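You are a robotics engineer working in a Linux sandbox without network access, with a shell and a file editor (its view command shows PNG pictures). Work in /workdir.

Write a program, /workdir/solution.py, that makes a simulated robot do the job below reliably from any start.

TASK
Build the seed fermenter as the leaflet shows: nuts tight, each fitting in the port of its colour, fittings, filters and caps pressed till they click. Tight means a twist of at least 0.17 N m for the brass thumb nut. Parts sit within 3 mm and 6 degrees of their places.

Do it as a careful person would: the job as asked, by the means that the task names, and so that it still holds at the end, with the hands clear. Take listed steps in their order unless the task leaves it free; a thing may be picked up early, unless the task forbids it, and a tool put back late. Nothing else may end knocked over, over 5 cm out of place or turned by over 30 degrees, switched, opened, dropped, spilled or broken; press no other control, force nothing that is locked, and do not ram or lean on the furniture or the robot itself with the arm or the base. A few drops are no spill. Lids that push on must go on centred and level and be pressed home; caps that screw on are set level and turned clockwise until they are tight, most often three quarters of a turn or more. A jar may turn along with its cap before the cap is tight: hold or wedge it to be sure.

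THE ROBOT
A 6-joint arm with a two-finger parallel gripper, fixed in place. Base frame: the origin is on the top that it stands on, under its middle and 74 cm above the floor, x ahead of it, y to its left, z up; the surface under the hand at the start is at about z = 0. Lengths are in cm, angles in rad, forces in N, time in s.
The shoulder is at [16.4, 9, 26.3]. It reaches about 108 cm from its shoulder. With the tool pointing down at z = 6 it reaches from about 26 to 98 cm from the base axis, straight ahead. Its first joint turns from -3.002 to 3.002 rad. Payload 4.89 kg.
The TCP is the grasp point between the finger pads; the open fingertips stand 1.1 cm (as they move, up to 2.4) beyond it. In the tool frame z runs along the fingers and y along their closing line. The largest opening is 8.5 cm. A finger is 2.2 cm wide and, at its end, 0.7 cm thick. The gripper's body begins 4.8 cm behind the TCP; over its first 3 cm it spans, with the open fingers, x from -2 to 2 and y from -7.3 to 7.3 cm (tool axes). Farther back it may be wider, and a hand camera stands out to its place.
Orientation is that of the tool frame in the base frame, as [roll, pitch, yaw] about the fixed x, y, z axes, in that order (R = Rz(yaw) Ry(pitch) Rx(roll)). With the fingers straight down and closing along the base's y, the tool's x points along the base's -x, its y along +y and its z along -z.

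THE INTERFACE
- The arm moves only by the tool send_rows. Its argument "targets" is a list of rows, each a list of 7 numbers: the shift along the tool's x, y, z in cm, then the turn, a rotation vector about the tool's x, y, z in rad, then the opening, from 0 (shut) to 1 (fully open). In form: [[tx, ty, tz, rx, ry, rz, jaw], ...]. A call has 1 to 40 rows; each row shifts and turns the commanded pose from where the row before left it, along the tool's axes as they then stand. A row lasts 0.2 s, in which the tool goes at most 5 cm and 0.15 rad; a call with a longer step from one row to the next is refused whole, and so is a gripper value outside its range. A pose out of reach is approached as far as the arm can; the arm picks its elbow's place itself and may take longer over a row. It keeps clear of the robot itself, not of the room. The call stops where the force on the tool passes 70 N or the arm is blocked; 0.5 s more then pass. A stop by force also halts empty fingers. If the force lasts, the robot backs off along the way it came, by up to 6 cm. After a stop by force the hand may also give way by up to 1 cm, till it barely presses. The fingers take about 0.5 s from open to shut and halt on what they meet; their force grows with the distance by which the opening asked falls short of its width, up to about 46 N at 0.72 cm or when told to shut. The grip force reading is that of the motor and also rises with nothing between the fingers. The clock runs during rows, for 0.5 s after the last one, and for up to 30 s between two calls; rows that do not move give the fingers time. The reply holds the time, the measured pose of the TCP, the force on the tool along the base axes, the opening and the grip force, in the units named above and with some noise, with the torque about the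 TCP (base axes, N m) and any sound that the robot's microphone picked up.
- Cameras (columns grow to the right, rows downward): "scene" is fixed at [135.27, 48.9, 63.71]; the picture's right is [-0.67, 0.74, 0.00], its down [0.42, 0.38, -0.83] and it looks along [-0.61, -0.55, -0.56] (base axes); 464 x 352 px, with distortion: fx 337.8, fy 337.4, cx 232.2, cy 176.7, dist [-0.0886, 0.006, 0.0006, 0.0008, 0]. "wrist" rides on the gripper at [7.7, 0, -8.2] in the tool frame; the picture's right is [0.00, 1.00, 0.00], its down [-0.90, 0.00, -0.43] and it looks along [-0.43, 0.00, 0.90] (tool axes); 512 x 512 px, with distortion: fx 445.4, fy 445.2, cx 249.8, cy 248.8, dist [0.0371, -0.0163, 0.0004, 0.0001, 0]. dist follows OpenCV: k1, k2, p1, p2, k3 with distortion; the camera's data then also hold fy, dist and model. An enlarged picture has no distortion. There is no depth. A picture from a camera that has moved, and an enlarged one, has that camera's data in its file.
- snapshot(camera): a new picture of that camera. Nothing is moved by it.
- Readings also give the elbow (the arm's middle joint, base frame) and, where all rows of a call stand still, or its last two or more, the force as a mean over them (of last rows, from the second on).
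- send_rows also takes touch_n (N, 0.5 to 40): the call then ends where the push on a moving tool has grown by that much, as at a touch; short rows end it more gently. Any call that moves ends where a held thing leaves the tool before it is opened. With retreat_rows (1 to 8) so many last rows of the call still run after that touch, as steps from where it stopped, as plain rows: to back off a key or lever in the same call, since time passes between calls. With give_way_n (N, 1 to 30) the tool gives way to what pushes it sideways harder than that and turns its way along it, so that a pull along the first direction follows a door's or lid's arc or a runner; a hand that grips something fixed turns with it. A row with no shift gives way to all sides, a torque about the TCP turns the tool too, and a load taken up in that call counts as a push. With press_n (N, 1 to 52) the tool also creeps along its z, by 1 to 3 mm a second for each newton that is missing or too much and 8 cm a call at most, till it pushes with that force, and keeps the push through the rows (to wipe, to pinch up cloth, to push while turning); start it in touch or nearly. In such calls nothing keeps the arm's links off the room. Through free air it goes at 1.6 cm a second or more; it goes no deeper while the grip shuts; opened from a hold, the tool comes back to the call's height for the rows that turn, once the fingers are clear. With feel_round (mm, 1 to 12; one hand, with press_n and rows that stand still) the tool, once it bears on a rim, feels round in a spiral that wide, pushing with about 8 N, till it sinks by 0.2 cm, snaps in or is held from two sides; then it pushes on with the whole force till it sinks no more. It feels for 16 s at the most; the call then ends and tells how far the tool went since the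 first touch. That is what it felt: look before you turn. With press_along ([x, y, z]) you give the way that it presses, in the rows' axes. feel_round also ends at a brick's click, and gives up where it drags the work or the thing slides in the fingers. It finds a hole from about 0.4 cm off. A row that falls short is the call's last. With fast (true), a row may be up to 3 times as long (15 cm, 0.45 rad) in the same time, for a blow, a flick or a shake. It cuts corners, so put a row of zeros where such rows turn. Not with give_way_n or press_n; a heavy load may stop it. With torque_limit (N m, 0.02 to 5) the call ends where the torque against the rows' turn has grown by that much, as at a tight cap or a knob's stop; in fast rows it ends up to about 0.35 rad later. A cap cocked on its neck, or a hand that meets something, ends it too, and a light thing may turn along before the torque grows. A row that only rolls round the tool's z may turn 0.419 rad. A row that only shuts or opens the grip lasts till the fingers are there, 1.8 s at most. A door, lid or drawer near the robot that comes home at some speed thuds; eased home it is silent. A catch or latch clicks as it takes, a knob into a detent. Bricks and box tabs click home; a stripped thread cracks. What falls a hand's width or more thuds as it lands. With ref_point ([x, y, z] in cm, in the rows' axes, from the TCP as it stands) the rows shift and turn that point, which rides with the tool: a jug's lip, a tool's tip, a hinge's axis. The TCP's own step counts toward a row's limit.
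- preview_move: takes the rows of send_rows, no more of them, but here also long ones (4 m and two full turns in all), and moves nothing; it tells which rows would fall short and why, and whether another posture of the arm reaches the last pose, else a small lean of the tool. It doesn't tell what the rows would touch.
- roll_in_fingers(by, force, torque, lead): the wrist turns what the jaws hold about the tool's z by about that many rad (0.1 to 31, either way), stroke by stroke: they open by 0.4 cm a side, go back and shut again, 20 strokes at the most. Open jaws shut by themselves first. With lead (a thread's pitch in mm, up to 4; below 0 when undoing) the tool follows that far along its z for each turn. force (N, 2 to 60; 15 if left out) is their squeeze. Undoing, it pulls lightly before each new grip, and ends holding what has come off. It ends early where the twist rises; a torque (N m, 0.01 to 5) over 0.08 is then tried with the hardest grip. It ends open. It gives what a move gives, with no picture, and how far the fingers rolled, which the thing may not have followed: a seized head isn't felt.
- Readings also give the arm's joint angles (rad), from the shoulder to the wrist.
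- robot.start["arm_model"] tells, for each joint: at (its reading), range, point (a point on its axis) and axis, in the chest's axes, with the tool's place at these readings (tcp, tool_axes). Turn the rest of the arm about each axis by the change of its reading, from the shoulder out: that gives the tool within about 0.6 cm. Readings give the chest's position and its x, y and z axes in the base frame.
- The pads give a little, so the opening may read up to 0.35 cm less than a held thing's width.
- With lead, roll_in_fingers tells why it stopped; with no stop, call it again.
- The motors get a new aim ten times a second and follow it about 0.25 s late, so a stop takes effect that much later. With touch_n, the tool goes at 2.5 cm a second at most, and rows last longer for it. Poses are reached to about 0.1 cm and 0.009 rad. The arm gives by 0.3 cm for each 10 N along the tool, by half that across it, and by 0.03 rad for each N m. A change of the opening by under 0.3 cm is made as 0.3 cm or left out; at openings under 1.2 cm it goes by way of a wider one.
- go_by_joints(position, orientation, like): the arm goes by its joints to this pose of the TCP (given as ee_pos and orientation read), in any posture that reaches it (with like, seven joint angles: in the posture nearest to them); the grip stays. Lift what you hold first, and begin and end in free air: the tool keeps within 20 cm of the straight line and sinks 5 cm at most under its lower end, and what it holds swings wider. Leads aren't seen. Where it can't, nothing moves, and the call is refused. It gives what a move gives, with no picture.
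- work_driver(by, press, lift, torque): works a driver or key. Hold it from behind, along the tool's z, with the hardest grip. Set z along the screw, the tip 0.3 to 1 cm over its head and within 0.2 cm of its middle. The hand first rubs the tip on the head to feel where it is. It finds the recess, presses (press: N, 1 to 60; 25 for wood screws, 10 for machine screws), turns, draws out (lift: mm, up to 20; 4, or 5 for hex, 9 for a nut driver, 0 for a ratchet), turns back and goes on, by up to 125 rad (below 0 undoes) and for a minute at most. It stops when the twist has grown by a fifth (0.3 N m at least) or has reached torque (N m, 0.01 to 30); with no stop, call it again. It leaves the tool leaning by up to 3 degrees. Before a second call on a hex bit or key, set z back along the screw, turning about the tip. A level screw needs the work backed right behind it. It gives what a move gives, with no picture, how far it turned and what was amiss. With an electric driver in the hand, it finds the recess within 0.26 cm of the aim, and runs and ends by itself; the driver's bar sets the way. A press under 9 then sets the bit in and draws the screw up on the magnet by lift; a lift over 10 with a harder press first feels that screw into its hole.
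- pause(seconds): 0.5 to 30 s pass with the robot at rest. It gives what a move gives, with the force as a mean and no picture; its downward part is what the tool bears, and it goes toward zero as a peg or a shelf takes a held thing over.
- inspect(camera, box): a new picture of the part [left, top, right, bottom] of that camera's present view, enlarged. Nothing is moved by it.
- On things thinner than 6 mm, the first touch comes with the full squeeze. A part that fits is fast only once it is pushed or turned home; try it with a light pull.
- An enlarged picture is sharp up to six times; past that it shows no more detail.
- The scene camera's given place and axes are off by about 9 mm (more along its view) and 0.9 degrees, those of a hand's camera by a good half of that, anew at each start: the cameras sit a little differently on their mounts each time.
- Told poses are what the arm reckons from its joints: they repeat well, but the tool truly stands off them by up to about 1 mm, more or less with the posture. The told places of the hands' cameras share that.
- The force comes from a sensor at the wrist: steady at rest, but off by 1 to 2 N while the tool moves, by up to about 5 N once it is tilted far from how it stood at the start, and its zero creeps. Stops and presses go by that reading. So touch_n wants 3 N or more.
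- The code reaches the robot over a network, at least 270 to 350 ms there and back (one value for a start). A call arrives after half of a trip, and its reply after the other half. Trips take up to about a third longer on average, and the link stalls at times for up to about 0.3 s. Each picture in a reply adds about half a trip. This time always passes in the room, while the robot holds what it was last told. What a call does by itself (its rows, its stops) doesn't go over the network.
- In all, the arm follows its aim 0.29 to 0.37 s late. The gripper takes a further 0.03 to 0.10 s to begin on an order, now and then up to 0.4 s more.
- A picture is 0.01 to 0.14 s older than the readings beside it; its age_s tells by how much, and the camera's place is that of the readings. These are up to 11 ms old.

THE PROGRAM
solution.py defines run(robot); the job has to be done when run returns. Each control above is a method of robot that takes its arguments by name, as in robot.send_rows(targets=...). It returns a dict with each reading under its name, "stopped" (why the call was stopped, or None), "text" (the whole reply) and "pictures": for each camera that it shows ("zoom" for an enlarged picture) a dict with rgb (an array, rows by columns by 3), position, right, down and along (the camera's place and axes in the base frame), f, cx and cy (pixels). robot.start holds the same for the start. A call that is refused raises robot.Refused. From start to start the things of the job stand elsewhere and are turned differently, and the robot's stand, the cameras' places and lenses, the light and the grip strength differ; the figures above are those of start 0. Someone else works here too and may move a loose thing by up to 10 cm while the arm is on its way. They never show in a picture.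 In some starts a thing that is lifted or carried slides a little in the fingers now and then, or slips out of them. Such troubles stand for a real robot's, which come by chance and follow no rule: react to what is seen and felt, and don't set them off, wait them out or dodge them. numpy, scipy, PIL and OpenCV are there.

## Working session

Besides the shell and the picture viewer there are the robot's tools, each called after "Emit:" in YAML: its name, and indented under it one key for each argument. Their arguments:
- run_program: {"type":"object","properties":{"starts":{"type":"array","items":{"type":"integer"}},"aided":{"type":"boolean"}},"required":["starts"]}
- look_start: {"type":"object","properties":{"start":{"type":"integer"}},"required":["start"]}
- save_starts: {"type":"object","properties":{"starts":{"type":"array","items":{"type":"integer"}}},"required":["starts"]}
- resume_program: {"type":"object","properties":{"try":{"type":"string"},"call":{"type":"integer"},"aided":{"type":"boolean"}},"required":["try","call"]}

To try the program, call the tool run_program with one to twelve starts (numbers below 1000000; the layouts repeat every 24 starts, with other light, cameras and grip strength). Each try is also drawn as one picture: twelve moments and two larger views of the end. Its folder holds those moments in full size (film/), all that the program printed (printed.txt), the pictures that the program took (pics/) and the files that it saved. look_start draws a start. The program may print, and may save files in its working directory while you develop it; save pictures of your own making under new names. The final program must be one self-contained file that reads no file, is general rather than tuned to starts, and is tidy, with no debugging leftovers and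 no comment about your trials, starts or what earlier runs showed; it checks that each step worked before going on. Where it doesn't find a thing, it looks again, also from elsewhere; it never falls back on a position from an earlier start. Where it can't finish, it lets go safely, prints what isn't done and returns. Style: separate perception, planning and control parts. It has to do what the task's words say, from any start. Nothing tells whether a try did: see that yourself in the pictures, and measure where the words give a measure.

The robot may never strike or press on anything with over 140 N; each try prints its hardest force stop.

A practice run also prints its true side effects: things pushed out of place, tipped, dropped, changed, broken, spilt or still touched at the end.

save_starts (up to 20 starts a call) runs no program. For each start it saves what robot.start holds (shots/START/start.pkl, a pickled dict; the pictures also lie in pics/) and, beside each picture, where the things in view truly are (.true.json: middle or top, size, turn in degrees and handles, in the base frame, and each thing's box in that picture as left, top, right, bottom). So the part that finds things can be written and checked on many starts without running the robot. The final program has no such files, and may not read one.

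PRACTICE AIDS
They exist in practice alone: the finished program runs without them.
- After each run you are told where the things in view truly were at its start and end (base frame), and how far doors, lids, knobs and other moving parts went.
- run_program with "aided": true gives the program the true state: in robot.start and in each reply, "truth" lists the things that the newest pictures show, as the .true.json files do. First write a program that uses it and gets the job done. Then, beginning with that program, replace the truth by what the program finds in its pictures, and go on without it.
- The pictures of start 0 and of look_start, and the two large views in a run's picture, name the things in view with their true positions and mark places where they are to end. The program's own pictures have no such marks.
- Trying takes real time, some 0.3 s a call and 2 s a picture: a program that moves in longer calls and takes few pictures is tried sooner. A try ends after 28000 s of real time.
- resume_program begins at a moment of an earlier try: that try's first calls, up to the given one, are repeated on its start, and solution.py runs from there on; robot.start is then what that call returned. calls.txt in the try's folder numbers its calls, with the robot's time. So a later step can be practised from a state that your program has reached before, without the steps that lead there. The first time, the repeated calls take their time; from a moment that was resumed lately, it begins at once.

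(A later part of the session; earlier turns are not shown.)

```bash
cd /workdir; cat src/p3_plan.py
```

```text
# ------------------------------------------------------------------------------------------------
# Planning
# ------------------------------------------------------------------------------------------------

UPPER_ARM, FOREARM, SIDESTEP, WRIST, HAND = 42.5, 39.2, 13.4, 10.0, 24.2
DOWNWARD = np.diag([-1.0, 1.0, -1.0])
PLAY = 0.6
LEAST_ROOM = 0.15
APPROACH, HOVER, DRAG = 5.0, 3.0, 4.0
MID_BENCH, BENCH_EDGE = np.array([70.0, 0.0, 0.0]), 21.0
RELOCATION = 16
YAWS = np.radians(np.arange(0, 360, 5))
TILTS = np.radians([0, 5, -5, 10, -10, 15, -15, 20, 24, 28, 31, 34, 37, 40, 43, 46, 50])


def heading(yaw, tilt=0.0):
    """The axes of a tool that points down, turned by yaw and then tilted toward its camera's side."""
    return turn(yaw * UP) @ turn((0, tilt, 0)) @ DOWNWARD


def holding(kind, yaw, tilt, wall):
    """The tool's pose in a part's frame, holding it with this yaw and tilt, this far beside its axis.

    The less of the part there is to grip, the nearer to its axis the lower corner of a tilted pad is kept.
    """
    axes, sine, cosine = heading(yaw, tilt), abs(np.sin(tilt)), np.cos(tilt)
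    corner = min(1.1 * (cosine - sine), max(0.15 * (kind.waist[1] - kind.grip) * cosine / max(sine, 1e-6), 0.3))
    tips = turn(yaw * UP) @ (np.sign(tilt) * (corner - 1.1 * cosine), wall, kind.grip + 1.1 * sine)
    return frame(tips - fingertip(kind.width) * axes[:, 2], axes)


def pad_corners(pose, width):
    """The two corners of the fingertips, midway between the fingers."""
    return apply(pose, [(x, 0, fingertip(width)) for x in (-1.1, 1.1)])


def is_pinch(pose, width, floor):
    """Whether the fingers, at this pose of the tool, close on a level line and clear of the floor."""
    return abs(pose[2, 1]) < 0.07 and pad_corners(pose, width)[:, 2].min() > floor + 0.12


def pinches(thing, yaw, tilt):
    """Tool poses with this yaw and tilt that pinch a fallen thing, each with the length of its waist between the pads."""
    kind, axes, floor = thing.kind, heading(yaw, tilt), thing.lowest
    waist = apply(thing.pose, np.outer(np.linspace(*kind.waist, 31), UP))
    for aside, deep in product(np.arange(-1.5, 1.6, 0.25), np.arange(-0.25, 1.3, 0.25)):
        pose = frame(waist.mean(0) + axes @ (aside, 0, deep - fingertip(kind.width)), axes)
        x, _, z = apply(inverse(pose), waist).T
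        length = np.ptp(kind.waist) * np.mean((abs(x) < 1.05) * ramp(fingertip(kind.width) - z, 0, 0.45))
        is_clear = kind.is_plain or apply(inverse(thing.pose), pad_corners(pose, kind.width))[:, 2].min() > kind.grip
        if length > 0.22 and is_clear and is_pinch(pose, kind.width, floor):
            yield pose, length


def upturns(thing):
    """Ways to turn a fallen thing upright, or else nearer to that, or just to lay it elsewhere.

    Each is a cost, the tool's pose in the thing's frame, and the thing's new pose with its heart over the origin.
    """
    kind, axis = thing.kind, thing.pose[:3, 2]
    yaws = YAWS[::6] if abs(axis[2]) > 0.997 else np.arctan2(axis[1], axis[0]) + np.array([0, np.pi])
    for yaw, tilt in product(yaws, np.radians(np.arange(-45, 61, 5))):
        options, lean = list(pinches(thing, yaw, tilt)), np.arctan2(axis[:2] @ polar(1, yaw), axis[2])
        leans_left = {lean: RELOCATION, 0: 0}
        if not kind.rest:
            leans_left.update({left: 4 * abs(left) for left in (0.15, -0.15, 0.3, -0.3) if abs(left) < abs(lean)})
        if abs(lean) > 1.9:
            leans_left.update({left: 8 + abs(left) for left in (1.1, -1.1, 1.45, -1.45, 1.75, -1.75)})
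        for left, price in leans_left.items():
            swing, hangs = wrap(left - lean), kind.rest and not left
            if not options or not -0.8 < tilt + swing < 1.05 + 0.3 * bool(hangs):
                continue
            axes = turn((0, swing, 0)) @ turn(-yaw * UP) @ thing.pose[:3, :3]
            axes = axes if left else turn(lean_of(frame(axes=axes))) @ axes
            pose = frame(-axes @ kind.heart * (1, 1, 0), axes)
            pose[2, 3] = 0 if hangs else -Thing(kind, pose).lowest
            ways = []
            for tool, length in options:
                grasp = inverse(thing.pose) @ tool
                drop = max((0.5 if hangs else 0.1) - pad_corners(pose @ grasp, kind.width)[:, 2].min(), 0)
                cost = price + 3 * max(1.6 - length, 0) ** 2 + 4 * drop + 0.5 * (tilt ** 2 + (tilt + swing) ** 2)
                ways += [(cost, grasp, moved(pose, drop * UP))] * int(drop <= (0 if hangs else 0.6))
            yield from sorted(ways, key=lambda way: way[0])[:1]


def beads(a, b, radius, count):
    """Balls (x, y, z, radius) in a row."""
    return np.c_[np.linspace(a, b, count), np.full(count, radius)]


def hand_balls(opening):
    """Balls that fill the finger pads, and balls that fill the rest of the hand, in the tool frame."""
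    half, tip = opening / 2, fingertip(opening)
    pads, rest = [], [beads((0, 0, -10.6), (0, 0, -HAND - 3), 4.6, 8), beads((8.2, 0, -9.3), (4, 0, -13), 2.4, 4)]
    for side in (1, -1):
        rest.append(beads((-4.6, 0.8 * side, -9.6), (-4.6, 0.8 * side, -11.6), 1.6, 2))
        pads += [beads((x, side * (half + 0.38), tip - 0.36), (x, side * (half + 0.38), tip - 3.5), 0.42, 7)
                 for x in (-0.78, -0.26, 0.26, 0.78)]
        knuckle = 5.6 + 0.07 * opening
        for x in (-0.8, 0.8):
            links = [(x, side * (half + 0.7), tip - 3.2), (x, side * (half + 2.5), tip - 5.1), (x, side * knuckle, -6.6)]
            rest += [beads(links[0], links[1], 0.7, 4), beads(links[1], links[2], 0.8, 6),
                     beads(links[2], (x, side * 3, -8.6), 1.2, 3),
                     beads((1.5 * x, side * (half + 0.8), tip - 4.5), (1.5 * x, side * 1.3, -7.8), 0.8, 6)]
    return np.vstack(pads), np.vstack(rest)


def carried(pose, balls):
    return np.c_[apply(pose, balls[:, :3]), balls[:, 3]]


def gap_between(balls, others):
    return (cdist(balls[:, :3], others[:, :3]) - balls[:, 3:] - others[:, 3]).min()


class Linkage:
    """The arm's kinematics, with its elbow up and its wrist as at the start."""

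    def __init__(self, start):
        model = start['arm_model']
        self.base = np.add(start['chest position'], model['point'][0])
        self.limits = np.delete(model['range'], 2, 0) + [0.04, -0.04]
        self.limits[0, 0], self.limits[2, 0] = -1.6, 0.14

    def chain(self, joints):
        """The tool's pose at these joint angles, and balls that fill the forearm, the wrist and the rest of the robot."""
        ahead, left = np.r_[polar(1, joints[0]), 0], np.r_[polar(1, joints[0] + np.pi / 2), 0]
        pitch = joints[1] + joints[2] - joints[3]
        upper, fore, up, out = (np.sin(angle) * ahead + np.cos(angle) * UP
                                for angle in (joints[1], joints[1] + joints[2], pitch, pitch + np.pi / 2))
        elbow = self.base + UPPER_ARM * upper
        wrist = elbow + FOREARM * fore
        corner = wrist + SIDESTEP * left
        z = np.cos(joints[4]) * left - np.sin(joints[4]) * up
        x = -np.cos(joints[5]) * out - np.sin(joints[5]) * np.cross(z, out)
        return (frame(corner + WRIST * out + HAND * z, np.c_[x, np.cross(z, x), z]),
                np.vstack([beads(elbow, wrist, 4.6, 20), beads(elbow, elbow + 14 * left, 7.0, 3)]),
                np.vstack([beads(wrist - 2 * left, corner, 4.8, 7), beads(corner - 2 * out, corner + WRIST * out, 4.8, 6)]),
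                np.vstack([beads(self.base * (1, 1, 0), self.base + 2 * UP, 8.0, 8),
                           beads(self.base, self.base + 16 * left, 7.0, 5), beads(self.base + 14 * left, elbow + 14 * left, 6.0, 12)]))

    def solve(self, pose, strict=True):
        """The joint angles for this pose; None if it is out of reach, unless the nearest ones will do."""
        x, z = pose[:3, 0], pose[:3, 2]
        centre = pose[:3, 3] - HAND * z - self.base
        swing = np.arctan2(centre[1], centre[0]) - np.arcsin(min(SIDESTEP / np.hypot(*centre[:2]), 1))
        ahead, left = np.r_[polar(1, swing), 0], np.r_[polar(1, swing + np.pi / 2), 0]
        out = unit(np.cross(z, left))
        far, high = (centre - WRIST * out) @ ahead, (centre - WRIST * out)[2]
        bend = np.arccos(np.clip((far ** 2 + high ** 2 - UPPER_ARM ** 2 - FOREARM ** 2) / (2 * UPPER_ARM * FOREARM), -1, 1))
        lean = np.arctan2(far, high) - np.arctan2(FOREARM * np.sin(bend), UPPER_ARM + FOREARM * np.cos(bend))
        joints = np.array([swing, lean, bend, lean + bend - np.arctan2(-out[2], out @ ahead), np.arccos(z @ left),
                           np.arctan2(-x @ np.cross(z, out), -x @ out)])
        within = (joints >= self.limits[:, 0]).all() and (joints <= self.limits[:, 1]).all()
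        return joints if within or not strict else None


class Planner:
    """Chooses poses and paths that are in reach and clear of the things and of the furniture."""

    def __init__(self, linkage, things):
        self.linkage, self.things = linkage, things
        self.hands = {}

    def gap_to_things(self, balls, ignore=()):
        return min((thing.gaps(balls).min() for thing in self.things if thing.pose is not None and thing not in ignore),
                   default=np.inf)

    @staticmethod
    def gap_to_furniture(balls):
        """The bench lies under the work; the pegboard and the leaflet's sloping stand are to the right of it."""
        x, y, z, radius = balls.T
        leaflet = np.max([68 - x, 0.87 * (y + 19 + 0.55 * z), z - 30], 0)
        return (np.min([z, y + 43, leaflet], 0) - radius).min()

    def is_on_bench(self, point):
        return 22 < point[0] < 118 and point[1] < BENCH_EDGE and self.gap_to_furniture(np.array([(*point[:2], 1, 0)])) > 0

    def room(self, joints, opening, ignore=(), load=None):
        """The least gap between the arm, with its load (thing, pose in the tool frame), and all else."""
        opening = round(opening, 1)
        if opening not in self.hands:
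            self.hands[opening] = hand_balls(opening)
        pose, forearm, wrist, trunk = self.linkage.chain(joints)
        pads, hand = (carried(pose, balls) for balls in self.hands[opening])
        if load:
            thing, held = load
            hand, ignore = np.vstack([hand, carried(pose @ held, thing.kind.skin)]), (thing, *ignore)
        balls = np.vstack([forearm, wrist, hand])
        return min(self.gap_to_things(np.vstack([balls, pads]), ignore), self.gap_to_furniture(balls),
                   (pads[:, 2] - pads[:, 3]).min() + 0.6,
                   gap_between(np.vstack([wrist, hand]), trunk) - 1.5, gap_between(hand, forearm) - 3.1)

    def room_over(self, pose, heights, opening, ignore=()):
        """The least gap with the tool at these heights over the pose; negative where one is out of reach."""
        solutions = [self.linkage.solve(moved(pose, height * UP)) for height in heights]
        if any(joints is None for joints in solutions) or np.ptp([joints[5] for joints in solutions]) > 1:
            return -1.0
        return min(self.room(joints, opening, ignore) for joints in solutions)

    def rise(self, pose, height):
        """Joint angles on the way straight up to this height, with the tool drawn in toward the base if need be."""
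        inward = unit((self.linkage.base - pose[:3, 3]) * [1, 1, 0])
        own, way = self.linkage.solve(pose, strict=False), []
        climb = max(height - pose[2, 3], 0)
        for up in np.linspace(0, climb, int(np.ceil(climb / 4)) + 1)[1:]:
            for drawn in np.arange(0, 20, 1.0):
                joints = self.linkage.solve(moved(pose, up * UP + drawn * inward), strict=False)
                if joints[2] >= min(self.linkage.limits[2, 0], own[2]):
                    break
            way.append(np.r_[joints[:5], own[5]])
        return way

    def rows(self, first, last):
        """How many rows a move between these joint angles takes."""
        poses = [self.linkage.chain(joints)[0] for joints in np.linspace(first, last, 6)]
        paces = [max(norm((b - a)[:3, 3]) / 4.3, norm(turn_between(a, b)) / 0.14) for a, b in zip(poses, poses[1:])]
        return int(np.ceil(5 * max(paces) - 0.05))

    def route(self, start, goal, opening, load=None):
        """Poses that lead from the start to the goal, over the top of whatever is between them."""
        first, last = self.linkage.solve(start, strict=False), self.linkage.solve(goal)
        if last is None:
            raise Trouble('a pose is out of reach')
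        at_ends = min(self.room(first, opening, load=load), self.room(last, opening, load=load))
        lowest = min(start[2, 3], goal[2, 3])
        if norm((goal - start)[:2, 3]) > 14:
            tops = [thing.highest for thing in self.things if thing.pose is not None and not (load and thing is load[0])]
            hanging = apply(load[1], load[0].kind.bottom * UP)[2] if load else 0
            lowest = max(tops + [STUD_TOP]) + max(hanging, 2.4) + 2.5
        detour = np.r_[self.linkage.solve(frame(MID_BENCH + (-10, 0, 34), DOWNWARD))[:5], (first[5] + last[5]) / 2]
        for via, wanted, height in product(([], [detour]), (1.5, 0.6, 0.1), lowest + np.arange(0, 24, 3)):
            corners = [first, *self.rise(start, height), *via, *self.rise(goal, height)[::-1], last]
            path = [joints for a, b in zip(corners, corners[1:]) for joints in np.linspace(a, b, 2 * self.rows(a, b) + 1)[1:]]
            if all(self.room(joints, opening, load=load) >= min(wanted, at_ends - 0.15) for joints in path):
                return [self.linkage.chain(joints)[0] for joints in path[1:-1:2]] + [goal]
        raise Trouble('there is no clear way')

    def viewpoint(self, point, distance, yaw, slant, opening, load=None):
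        """A clear pose from which the camera looks at the point, with about this yaw and slant from the vertical."""
        for yaw_change in sorted(np.radians(np.arange(-180, 180, 20)), key=abs):
            for slant_change in (0, -0.2, -0.4, 0.2, 0.45):
                axes = heading(yaw + yaw_change, CAMERA_PITCH - slant - slant_change)
                pose = frame(point - axes @ apply(MOUNT, (0, 0, distance)), axes)
                joints = self.linkage.solve(pose)
                is_off_base = norm((pose[:3, 3] - self.linkage.base)[:2]) > 22
                if joints is not None and is_off_base and self.room(joints, opening, load=load) > 2:
                    return pose
        raise Trouble('there is no place to look from')

    def rate(self, pose, heights, opening, ignore):
        """The wrist's roll at this pose, and a cost that grows as room or reach run short there and at these heights."""
        joints = self.linkage.solve(pose)
        room = -1.0 if joints is None else self.room_over(pose, heights, opening, ignore)
        if room < LEAST_ROOM:
            return 0.0, np.inf
        return joints[5], 3 * max(1 - room, 0) + 4 * max(0.4 - joints[2], 0) + 3 * max(abs(joints[5]) - 2.8, 0)

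    def stance(self, point, opening, ignore, roll):
        """The roomiest pose that points the tool straight down at the point; roll is the wrist's present one."""
        poses = [frame(point, heading(yaw)) for yaw in YAWS]
        rolls, costs = np.array([self.rate(pose, (0, 2), opening, ignore) for pose in poses]).T
        if costs.min() == np.inf:
            raise Trouble('there is no room for the hand')
        return poses[np.argmin(costs + 0.3 * abs(rolls - roll))]

    def grasp(self, thing, goal, heights, roll):
        """Chooses how to hold a thing from its top, so that it can go to the goal.

        heights are those over the goal that the tool must pass; roll is the wrist's present one.
        Returns the tool's pose in the thing's frame and the turn that the thing gets at the goal, or None.
        """
        kind, opening = thing.kind, thing.kind.width + 2 * PLAY
        spins = YAWS[None, :] - YAWS[:, None]
        unfit = np.where(abs(wrap(spins, kind.period or YAWS[1])) < 0.01, 0, np.inf)
        lifts = (0, 2.5, max(APPROACH, 1.5 - kind.bottom))
        chosen, lowest, floor = None, np.inf, thing.lowest
        for tilt, wall in product(TILTS, {kind.wall, -kind.wall}):
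            price = 1.5 * bool(tilt) + 6 * abs(tilt)
            if price >= lowest:
                continue
            grasps = [holding(kind, yaw, tilt, wall) for yaw in YAWS]
            rolls, costs = np.array([self.rate(thing.pose @ grasp, lifts, opening, (thing,))
                                     if is_pinch(thing.pose @ grasp, kind.width, floor) else (0, np.inf)
                                     for grasp in grasps]).T
            if price + costs.min() < lowest:
                ends, more = np.array([self.rate(goal @ grasp, heights, opening, (thing,)) for grasp in grasps]).T
                total = price + (costs + 0.1 * abs(rolls - roll))[:, None] + more + 0.1 * abs(ends - rolls[:, None]) + unfit
                best = np.unravel_index(total.argmin(), total.shape)
                if total[best] < lowest:
                    chosen, lowest = (grasps[best[0]], spins[best]), total[best]
        return chosen

    def free_places(self, thing, bench):
        """Places well back from the edge with the most room round them, the nearer to the thing the better."""
        places = np.array([(x, y, bench) for x in np.arange(44, 95, 5.0) for y in np.arange(-10, 11, 5.0)])
        room = [min(self.gap_to_things(beads(place + UP, place + 8 * UP, 0, 2), (thing,)), BENCH_EDGE - 6 - place[1], 12)
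                for place in places]
        return places[np.argsort(0.04 * norm(places - thing.middle, axis=1) - room)[:6]]

    def can_lie(self, thing, pose):
        """Whether the thing, in this pose, would be well on the bench and clear of the others."""
        skin = carried(pose, thing.kind.skin)
        return skin[:, 1].max() < BENCH_EDGE - 3 and self.gap_to_things(skin, (thing,)) > 1

    def can_rest(self, thing, bench):
        """Whether the thing, in its pose, would neither float nor sink into the bench or another part."""
        kind = thing.kind
        skin = carried(thing.pose, kind.skin)
        body = np.vstack([skin[kind.skin[:, 2] >= 0], carried(thing.pose, beads(*[kind.heart + (kind.wall, 0, 0)] * 2, 0, 1))])
        sunk = self.gap_to_things(body, [other for other in self.things if other.kind is RACK])
        return min(sunk, thing.lowest - bench) > -0.42 and min(self.gap_to_things(skin), thing.lowest - bench) < 1

    def resting_place(self, thing, held, pose, bench):
        """Where to put down a thing that is held like this: in the pose, if the hand has room there, or else nearby."""
        places = [pose[:3, 3] * (1, 1, 0)] + list(self.free_places(thing, bench)) * (not Thing(thing.kind, pose).hangs)
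        for place, yaw in product(places, sorted(wrap(YAWS[::3]), key=abs)):
            other = moved(pose, (place - pose[:3, 3]) * (1, 1, 0), yaw * UP)
            if self.room_over(other @ inverse(held), (0.3, HOVER), thing.kind.width + 0.8, (thing,)) > 0:
                return other
        return pose

    def drag(self, thing):
        """Chooses how to draw a thing, with the shut fingers on its top, to where the hand has more room.

        Returns the tool's pose at the touch and its shift from there, or None.
        """
        skin = carried(thing.pose, thing.kind.skin)
        top = skin[skin[:, 2] > thing.highest - 0.2, :3].mean(0)
        top += thing.kind.wall * unit((MID_BENCH - top) * (1, 1, 0)) * (not thing.leans)

        def merit(shift):
            hand = beads(top + shift, top + shift + 8 * UP, 0, 5)
            way = np.vstack([skin + np.r_[share * shift + 0.3 * UP, 0] for share in (0.25, 0.5, 1)])
            room = min(self.gap_to_things(hand, (thing,)), self.gap_to_furniture(hand + (0, 0, 8, 0)), 8)
            return room - 0.2 * norm(top + shift - MID_BENCH) + 10 * min(self.gap_to_things(way, (thing,)), 0)

        for shift in sorted((np.r_[polar(DRAG, angle), 0] for angle in YAWS[::4]), key=merit, reverse=True)[:4]:
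            poses = [frame(top - heading(yaw, tilt) @ (-np.sign(tilt), 0, fingertip(0)), heading(yaw, tilt))
                     for yaw, tilt in product(YAWS[::3], np.radians(np.arange(-24, 70, 8)))]
            costs = [self.rate(pose, (0, 2), 0, (thing,))[1] + self.rate(moved(pose, shift), (0, 2), 0, (thing,))[1]
                     + 2 * (1 + pose[2, 2]) for pose in poses]
            if min(costs) < np.inf:
                return poses[np.argmin(costs)], shift
        return None

    def upturn(self, thing, bench):
        """Chooses how to pick up a fallen thing, and where to stand it, hang it up or lay it across the arm's reach.

        Returns the tool's pose in the thing's frame and the thing's new pose, or None.
        """
        kind, opening = thing.kind, thing.kind.width + 2 * PLAY
        lifts, free = (0, 2.5, max(APPROACH, 1.5 - kind.bottom)), self.free_places(thing, bench)
        ways, chosen, lowest = sorted(upturns(thing), key=lambda way: way[0]), None, np.inf
        for price, grasp, pose in ways:
            if price >= lowest:
                break
            next_grasps = [way[1] for way in ways[:4] if way[0] < RELOCATION <= price]
            price += self.rate(thing.pose @ grasp, lifts[:2], opening, (thing,))[1]
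            hangs = kind.rest and not Thing(kind, pose).leans
            for place, yaw in product([thing.slot[:3, 3]] if hangs else free, YAWS[::3 if hangs else 6]):
                goal = upright(place, yaw) @ pose
                cost = price + 3 * abs(goal[:2, 2] @ unit(place[:2])) * (not next_grasps)
                if cost + 0.3 < lowest and (hangs or self.can_lie(thing, goal)):
                    cost += self.rate(goal @ grasp, lifts, opening, (thing,))[1]
                    if next_grasps and cost < lowest:
                        cost += min(self.rate(goal @ other, lifts[:2], opening + 1, (thing,))[1] for other in next_grasps)
                    if cost < lowest:
                        chosen, lowest = (grasp, goal), cost
        return chosen
```

```bash
cd /workdir; cat src/p4_control.py; cat src/devtail.py
```

```text
# ------------------------------------------------------------------------------------------------
# Control
# ------------------------------------------------------------------------------------------------

FULL_OPENING = 8.5
SIDE_GIVE = 0.015
WRIST_SWING = 2.95


class Arm:
    """Moves the tool, and keeps its pose in the frame in which the wrist camera's place is told."""

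    def __init__(self, robot):
        self.robot = robot
        self.offset, self.idle_force = np.zeros(3), np.zeros(3)
        self.reply = self.pose = self.opening = None
        self.clicked = False
        self.note(robot.start)
        self.jaw = min(self.opening / FULL_OPENING, 1.0)
        self.offset = View(robot.start['pictures']['wrist'], self.opening).tool[:3, 3] - self.pose[:3, 3]
        self.note(robot.start)

    @property
    def roll(self):
        return self.reply['joint angles'][-1]

    @property
    def push(self):
        """The force on the tool, less what it read when it last settled in free air."""
        return self.reply['force'] - self.idle_force

    def call(self, control, **arguments):
        """Calls one of the robot's controls, and listens for a click."""
        try:
            reply = getattr(self.robot, control)(**arguments)
        except self.robot.Refused as refusal:
            raise Trouble(f'the robot refused a call: {refusal}') from None
        self.clicked |= 'snap' in reply['text'].partition('heard:')[2]
        return reply

    def note(self, reply):
        """Takes over the readings of a move. Returns why it was stopped, or None."""
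        self.reply, self.opening = reply, reply['opening']
        self.pose = frame(reply['ee_pos'] + self.offset, Rotation.from_euler('xyz', reply['orientation']).as_matrix())
        return reply.get('stopped')

    def correct(self, pose):
        """Takes over the finer reading of the pose that comes with a picture."""
        self.offset += 0.1 * (pose - self.pose)[:3, 3]
        self.pose = pose

    def send(self, rows, **options):
        """Returns why the rows were stopped, or None."""
        for first in range(0, len(rows), 40):
            targets = [[*map(float, row), self.jaw] for row in rows[first:first + 40]]
            stopped = self.note(self.call('send_rows', targets=targets, **options))
            if stopped:
                return stopped
        return None

    def follow(self, poses, stride=4.5, **options):
        """Goes straight from one of the poses to the next, by rows of this length at most."""
        rows, here, last = [], self.pose, self.pose
        for pose in poses:
            shift, spin = (pose - last)[:3, 3], turn_between(last, pose)
            count = int(max(norm(shift) / stride, norm(spin) / 0.145)) + 1
            for share in np.arange(1, count + 1) / count:
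                goal, axes = moved(last, share * shift, share * spin), here[:3, :3]
                step, twist = np.round((goal - here)[:3, 3] @ axes, 2), np.round(turn_between(here, goal) @ axes, 3)
                rows.append(np.r_[step, twist])
                here = here @ frame(step, turn(twist))
            last = pose
        return self.send(rows, **options)

    def shift(self, step, stride=4.5, **options):
        return self.follow([moved(self.pose, step)], stride, **options)

    def settle(self, pose):
        """Comes down on the pose, which is in free air, from just above it."""
        stopped = self.follow([moved(pose, height * UP) for height in (0.8, 0.4, 0.2, 0)], touch_n=12)
        if stopped:
            raise Trouble(f'the hand was stopped in what seemed free air: {stopped}')
        self.idle_force = np.array(self.reply['force'])

    def grip(self, opening):
        self.jaw = float(np.clip(opening / FULL_OPENING, 0, 1))
        self.send(np.zeros((2, 6)))

    def feel_in(self):
        """Feels for the way into a hole under the load, and pushes lightly till it sinks no more."""
        self.send(np.zeros((2, 6)), press_n=8, feel_round=3, press_along=[float(v) for v in -self.pose[2, :3]])

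    def press(self, most, depth=np.inf):
        """Presses down by steps, yielding sideways, till it clicks, is this deep or pushes this hard; then eases off."""
        start, sent = self.pose, np.zeros(3)
        for _ in range(int(most / 4) + 2):
            if self.clicked or self.push[2] > most or (start - self.pose)[2, 3] > depth:
                break
            step = SIDE_GIVE * self.push * (1, 1, 0) - 0.25 * UP
            if self.shift(step):
                return
            sent += step
        if self.push[2] > 3:
            self.shift(0.85 * ((self.pose - start)[:3, 3] - sent))

    def twist(self, angle, advance=0.0, **options):
        """Advances along the tool's axis, then rolls the wrist by the angle."""
        count = int(abs(angle) / 0.41) + 1
        return self.send([(0, 0, advance, 0, 0, 0)] * bool(advance) + [(0, 0, 0, 0, 0, angle / count)] * count, **options)

    def tighten(self, torque):
        """Turns the nut between the fingers till the twist rises to the torque. Tells whether it did."""
        stopped = self.note(self.call('roll_in_fingers', by=6.0, force=15, torque=torque, lead=10 * THREAD_PITCH))
        self.jaw = self.opening / FULL_OPENING
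        return 'rose to the torque' in (stopped or '')




# ================= DEV ONLY =================
import pickle, time, json, os, glob, traceback
np.set_printoptions(suppress=True, linewidth=200, precision=3)
LOG = open('log.txt', 'a')
DEV = dict(calls=0, views=[], fits=[], t0=time.time(), job=None)
CFG = json.load(open('/workdir/cfg.json'))
def log(*a): print(f"[{DEV['calls']}|{time.time() - DEV['t0']:.0f}]", *a, file=LOG, flush=True)
def p6(T): return np.r_[T[:3, 3], np.degrees(lean_of(T)[:2]), np.degrees(yaw_of(T))]
def d6(a, b): return np.r_[(b - a)[:3, 3], np.degrees(turn_between(a, b))]
def shape_name(s): return next((k.name for k in ALL_PARTS if s in (k.shape, k.whole)), '?')
class Spy:
    def __init__(s, robot): s.robot, s.start, s.Refused = robot, robot.start, robot.Refused
    def __getattr__(s, name):
        def call(**kw):
            r = getattr(s.robot, name)(**kw); DEV['calls'] += 1
            if r.get('truth'): DEV['truth'] = r['truth']; DEV.setdefault('all', {}).update({(t['name'], round(t['centre'][0] / 3), round(t['centre'][1] / 3)): t for t in r['truth'] if 'centre' in t})
            if name in ('inspect', 'snapshot') and 'heard' in r['text']: log('    heard in picture', r['text'].partition('heard')[2][:40])
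            if name not in ('inspect', 'snapshot'):
                opts = {k: v for k, v in kw.items() if k not in ('targets', 'press_along')}
                rows = np.array(kw.get('targets', [[0] * 7]))
                extra = [l for l in r['text'].split('\n') if l.split(':')[0] not in ('t', 'ee_pos', 'orientation', 'force', 'ft_torque', 'opening', 'grip_force', 'joint angles', 'elbow', 'chest position', 'chest axes', 'mean force', "joints allow a turn about the tool's z of") and l.strip()]
                if opts or extra or r['stopped'] or CFG.get('all') or abs(r['force'][2]) > 5:
                    log('   ', name, len(rows), rows[:, :3].sum(0), opts, '-> z %.2f' % r['ee_pos'][2], 'F', r.get('mean force', r['force']), 'T', r['ft_torque'], 'o', r['opening'], 'g', r['grip_force'], (r['stopped'] or '')[:70], [e for e in extra if not e.startswith("stopped") and "so far" not in e] or '')
            return r
        return call
def patch(cls, name):
    old = getattr(cls, name)
    def deco(f):
        setattr(cls, name, lambda *a, **k: f(old, *a, **k))
    return deco
@patch(Eye, 'look')
def _(old, s, *a, **k):
    v = old(s, *a, **k); v.n = DEV['calls']
    pickle.dump(dict(rgb=v.rgb, opening=v.opening, focal=v.focal, centre=v.centre, size=v.size, tool=v.tool, n=v.n, mount=s.mount, bench_colour=s.bench_colour, bench=s.bench), open('views.pkl', 'ab'))
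    return v
@patch(Eye, 'fit')
def _(old, s, shape, pose, views, spread, spans=None, others=(), *a, **k):
    P, q = old(s, shape, pose, views, spread, spans, others, *a, **k)
    if not DEV.get('mute'): pickle.dump(dict(name=shape_name(shape), whole=any(k.whole is shape for k in ALL_PARTS), start=pose, pose=P, q=q, views=[v.n for v in views], others=[(o.kind.name, o.pose) for o in others], mount=s.mount), open('fits.pkl', 'ab'))
    DEV.setdefault('qs', []).append(q)
    if not DEV.get('quiet') and not DEV.get('mute'): log('    fit', shape_name(shape), [v.n for v in views], 'q %.2f' % q, 'd', d6(pose, P), 'at', p6(P))
    return P, q
@patch(Workshop, 'identify')
def _(old, s, kind, position, *a):
    DEV['quiet'] = True; t, q = old(s, kind, position, *a); DEV['quiet'] = False
    d = [norm(np.array(x['centre'][:2]) - t.pose[:2, 3]) for x in DEV.get('all', {}).values() if kind.name in x['name']]
    log('  identify', kind.name, position[:2], '->', t.pose[:2, 3], 'q %.2f' % q, 'off %.1f' % min(d) if d else ''); return t, q
@patch(Eye, 'calibrate')
def _(old, s, *a):
    DEV['quiet'] = True; poses, q = old(s, *a); DEV['quiet'] = False
    log('  calibrate', d6(np.eye(4), inverse(MOUNT) @ s.mount), [p6(p) for p in poses], 'q %.2f' % q); return poses, q
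@patch(Builder, 'choose_grasp')
def _(old, s, thing, *a):
    t = time.time(); r = old(s, thing, *a); T = thing.pose @ r
    log('  grasp', thing.kind.name, 'yaw %.0f tilt %.0f' % (np.degrees(np.arctan2(-T[0, 1], T[1, 1])), np.degrees(np.arccos(min(1, -T[2, 2])))), '%.1fs' % (time.time() - t)); return r
@patch(Workshop, 'gauge')
def _(old, s, thing, seat, view):
    DEV['quiet'] = True; DEV['qs'] = []; r = old(s, thing, seat, view); DEV['quiet'] = False
    tr = [(t['centre'], t.get('foot_top_z'), t.get('tilt')) for t in DEV.get('truth', []) if thing.kind.name.split()[-1] in t['name'] and 'centre' in t and norm(np.array(t['centre'][:2]) - thing.pose[:2, 3]) < 1.5]
    log('  gauge', thing.kind.name, 'None' if r[1] < 0.35 else '%.2f lean %.1f' % (seat.height(r[0]), np.degrees(norm(lean_of(r[0])))), 'q', np.array(DEV['qs']).round(2), tr or ''); return r
def truth_of(kind):
    words = kind.name.split()
    return [(t['name'], t['centre'], t.get('tilt')) for t in DEV.get('truth', []) if 'centre' in t and all(w in t['name'] for w in words[-1:]) and (len(words) < 2 or words[-1] not in ('cap', 'filter', 'probe') or words[0] in t['name'])]
def tell(kind, pose): return 'None' if pose is None else '%s lean %.0f low %.2f' % (Thing(kind, pose).middle.round(1), np.degrees(norm(lean_of(pose))), Thing(kind, pose).lowest)
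@patch(Eye, 'attitudes')
def _(old, s, kind, point, view, others):
    DEV['mute'] = True; t = time.time(); r = old(s, kind, point, view, others); DEV['mute'] = False
    log('  attitudes', view.n, point.round(1), tell(kind, r[0]), 'ev %.0f' % s.evidence(kind.whole or kind.shape, r[0], [view], others), '%.0fs' % (time.time() - t)); return r
@patch(Workshop, 'examine')
def _(old, s, kind, *a):
    DEV['quiet'] = True; DEV['qs'] = []; r = old(s, kind, *a); DEV['quiet'] = False
    log('  EXAMINE', kind.name, tell(kind, r), 'q %.2f' % DEV['qs'][-1], truth_of(kind)); return r
@patch(Planner, 'upturn')
def _(old, s, thing, *a):
    r = old(s, thing, *a); tl = lambda T: round(np.degrees(np.arccos(min(1, -T[2, 2]))) * np.sign(T[2, 0] + 1e-9))
    log('  UPTURN', thing.kind.name, r and (tl(thing.pose @ r[0]), tl(r[1] @ r[0]), tell(thing.kind, r[1]))); return r
@patch(Planner, 'drag')
def _(old, s, thing):
    t = time.time(); r = old(s, thing); log('  DRAG', thing.kind.name, r and (r[0][:3, 3], r[0][:3, 2], r[1]), '%.0fs' % (time.time() - t)); return r
@patch(Workshop, 'measure_load')
def _(old, s):
    DEV['quiet'] = True; DEV['qs'] = []; before = s.load
    try: r = old(s)
    finally: DEV['quiet'] = False
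    log('    in hand', before[0].kind.name, 'q %.2f>%.2f' % (DEV['qs'][0], max(DEV['qs'])), 'd', d6(before[1], s.load[1]).round(2)); return r
@patch(Builder, 'lower')
def _(old, s, seat, height, *a):
    r = old(s, seat, height, *a); log('  lower to %.2f got %.2f' % (height, r)); return r
@patch(Trouble, '__init__')
def _(old, s, *a): old(s, *a); log('!! TROUBLE', *a)
class Halt(BaseException): pass
def checkpoint(job, tag):
    sh = job.shop
    st = dict(things=[{k: v for k, v in vars(t).items() if k != 'kind'} for t in sh.things], eye={k: v for k, v in vars(job.eye).items() if k not in ('robot', 'arm')},
              arm={k: v for k, v in vars(job.arm).items() if k not in ('robot', 'reply')}, ports={k.name: v for k, v in job.ports.items()},
              load=sh.load and (sh.things.index(sh.load[0]), sh.load[1]), start=DEV['start'], tag=tag, step=DEV.get('step', 0))
    pickle.dump(st, open('ck%04d.pkl' % DEV['calls'], 'wb')); log('== CHECKPOINT', tag, 'real %.0fs' % (time.time() - DEV['t0']), 't', job.arm.reply['t'])
@patch(Builder, 'attempt')
def _(old, s, action, *a):
    if not a: return None if DEV.get('state') else old(s, action)
    DEV['step'] = DEV.get('step', -1) + 1
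    if DEV['step'] < DEV.get('state', {}).get('step', 0) or DEV['step'] in CFG.get('skip', []): return
    checkpoint(s, '%d %s %s' % (DEV['step'], action.__name__, a[0].kind.name))
    if CFG.get('stop') == DEV['step']: raise Halt()
    if CFG.get('probe') and DEV['step'] == 20:
        def tz(n):
            r = []
            for _ in range(n): s.arm.send(np.zeros((2, 6))); r.append(s.arm.reply['ft_torque'][2])
            return np.mean(r)
        def yaws(nut):
            s.arm.robot.snapshot(camera='wrist'); tr = DEV.get('truth', [])
            n = [t.get('yaw') for t in tr if 'nut' in t['name'] and norm(np.array(t['centre'][:2]) - nut.pose[:2, 3]) < 2 and t['centre'][2] > 10]
            v = [(t.get('yaw'), t['centre'], t.get('tilt')) for t in tr if 'plate' in t['name'] and t['centre'][2] > 10]
            return n[-1:], v[-1:]
        nuts = s.steps()[6:9]
        for _, nut, seat in nuts + nuts[:1]:
            s.spin(nut, seat, 0); zero = tz(3); y0 = yaws(nut); s.arm.grip(0); T = [tz(1) - zero]; Y = [yaws(nut)[0]]; I = [0]; S = ''
            for k in range(45):
                lim = (0.5, 0.06, 0.1, 0.15)[k % 4]
                st = s.arm.twist(0.1, torque_limit=lim); S += 'x' if st else '.'
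                I.append(s.arm.reply['ft_torque'][2] - zero); T.append(tz(1) - zero); Y.append(yaws(nut)[0])
                if abs(T[-1]) > 0.45 or k > 4 and Y[-1] and Y[-5] and abs(Y[-1][0] - Y[-5][0]) < 3: break
            s.arm.grip(NUT.width + 0.9); y1 = yaws(nut); s.arm.shift(APPROACH * UP)
            log('PROBE zero %.2f' % zero, y0, y1, S); log('PROBE I', np.round(100 * np.array(I)).astype(int).tolist()); log('PROBE T', np.round(100 * np.array(T)).astype(int).tolist()); log('PROBE Y', [int(y[0]) if y else None for y in Y])
        raise Halt()
    return old(s, action, *a)
@patch(Builder, '__init__')
def _(old, s, robot):
    st = DEV.get('state')
    if st: now, robot.start = robot.start, st['start']
    old(s, robot); DEV['job'] = s
    if st:
        for t, d in zip(s.shop.things, st['things']): vars(t).update(d)
        vars(s.eye).update(st['eye']); s.arm.reply = now; vars(s.arm).update(st['arm'])
        s.ports = {k: st['ports'][k.name] for k in PORT_FITTINGS}
        s.shop.load = st['load'] and (s.shop.things[st['load'][0]], st['load'][1])
_run = run
def run(robot):
    robot = Spy(robot); DEV['start'] = robot.start
    for f in glob.glob('/workdir/shots/*/start.pkl'):
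        n = f.split('/')[-2]
        if n in CFG and np.allclose(pickle.load(open(f, 'rb'))['pictures']['scene']['position'], robot.start['pictures']['scene']['position']): CFG.update(CFG[n])
    globals().update(CFG.get('set', {}))
    if robot.start['t'] > 0:
        run_no, call = CFG['resume']
        DEV['state'] = pickle.load(open('/workdir/runs/' + run_no + '/ck%04d.pkl' % call, 'rb')); DEV['start'] = DEV['state']['start']; DEV['calls'] = call
    try:
        if CFG.get('script'):
            job = Builder(robot); exec(open('/workdir/' + CFG['script']).read(), {**globals(), 'job': job, 'robot': robot})
        else: _run(robot)
    except Halt: log('halted')
    except Exception: log(''.join(l for l in traceback.format_exc().splitlines(True) if '^^' not in l and 'old' not in l)[-900:]); print('EXC')
    log('TRUTH', [(t['name'], t.get('centre')) for t in DEV.get('truth', [])])
    log('END real %.0fs' % (time.time() - DEV['t0']))
```

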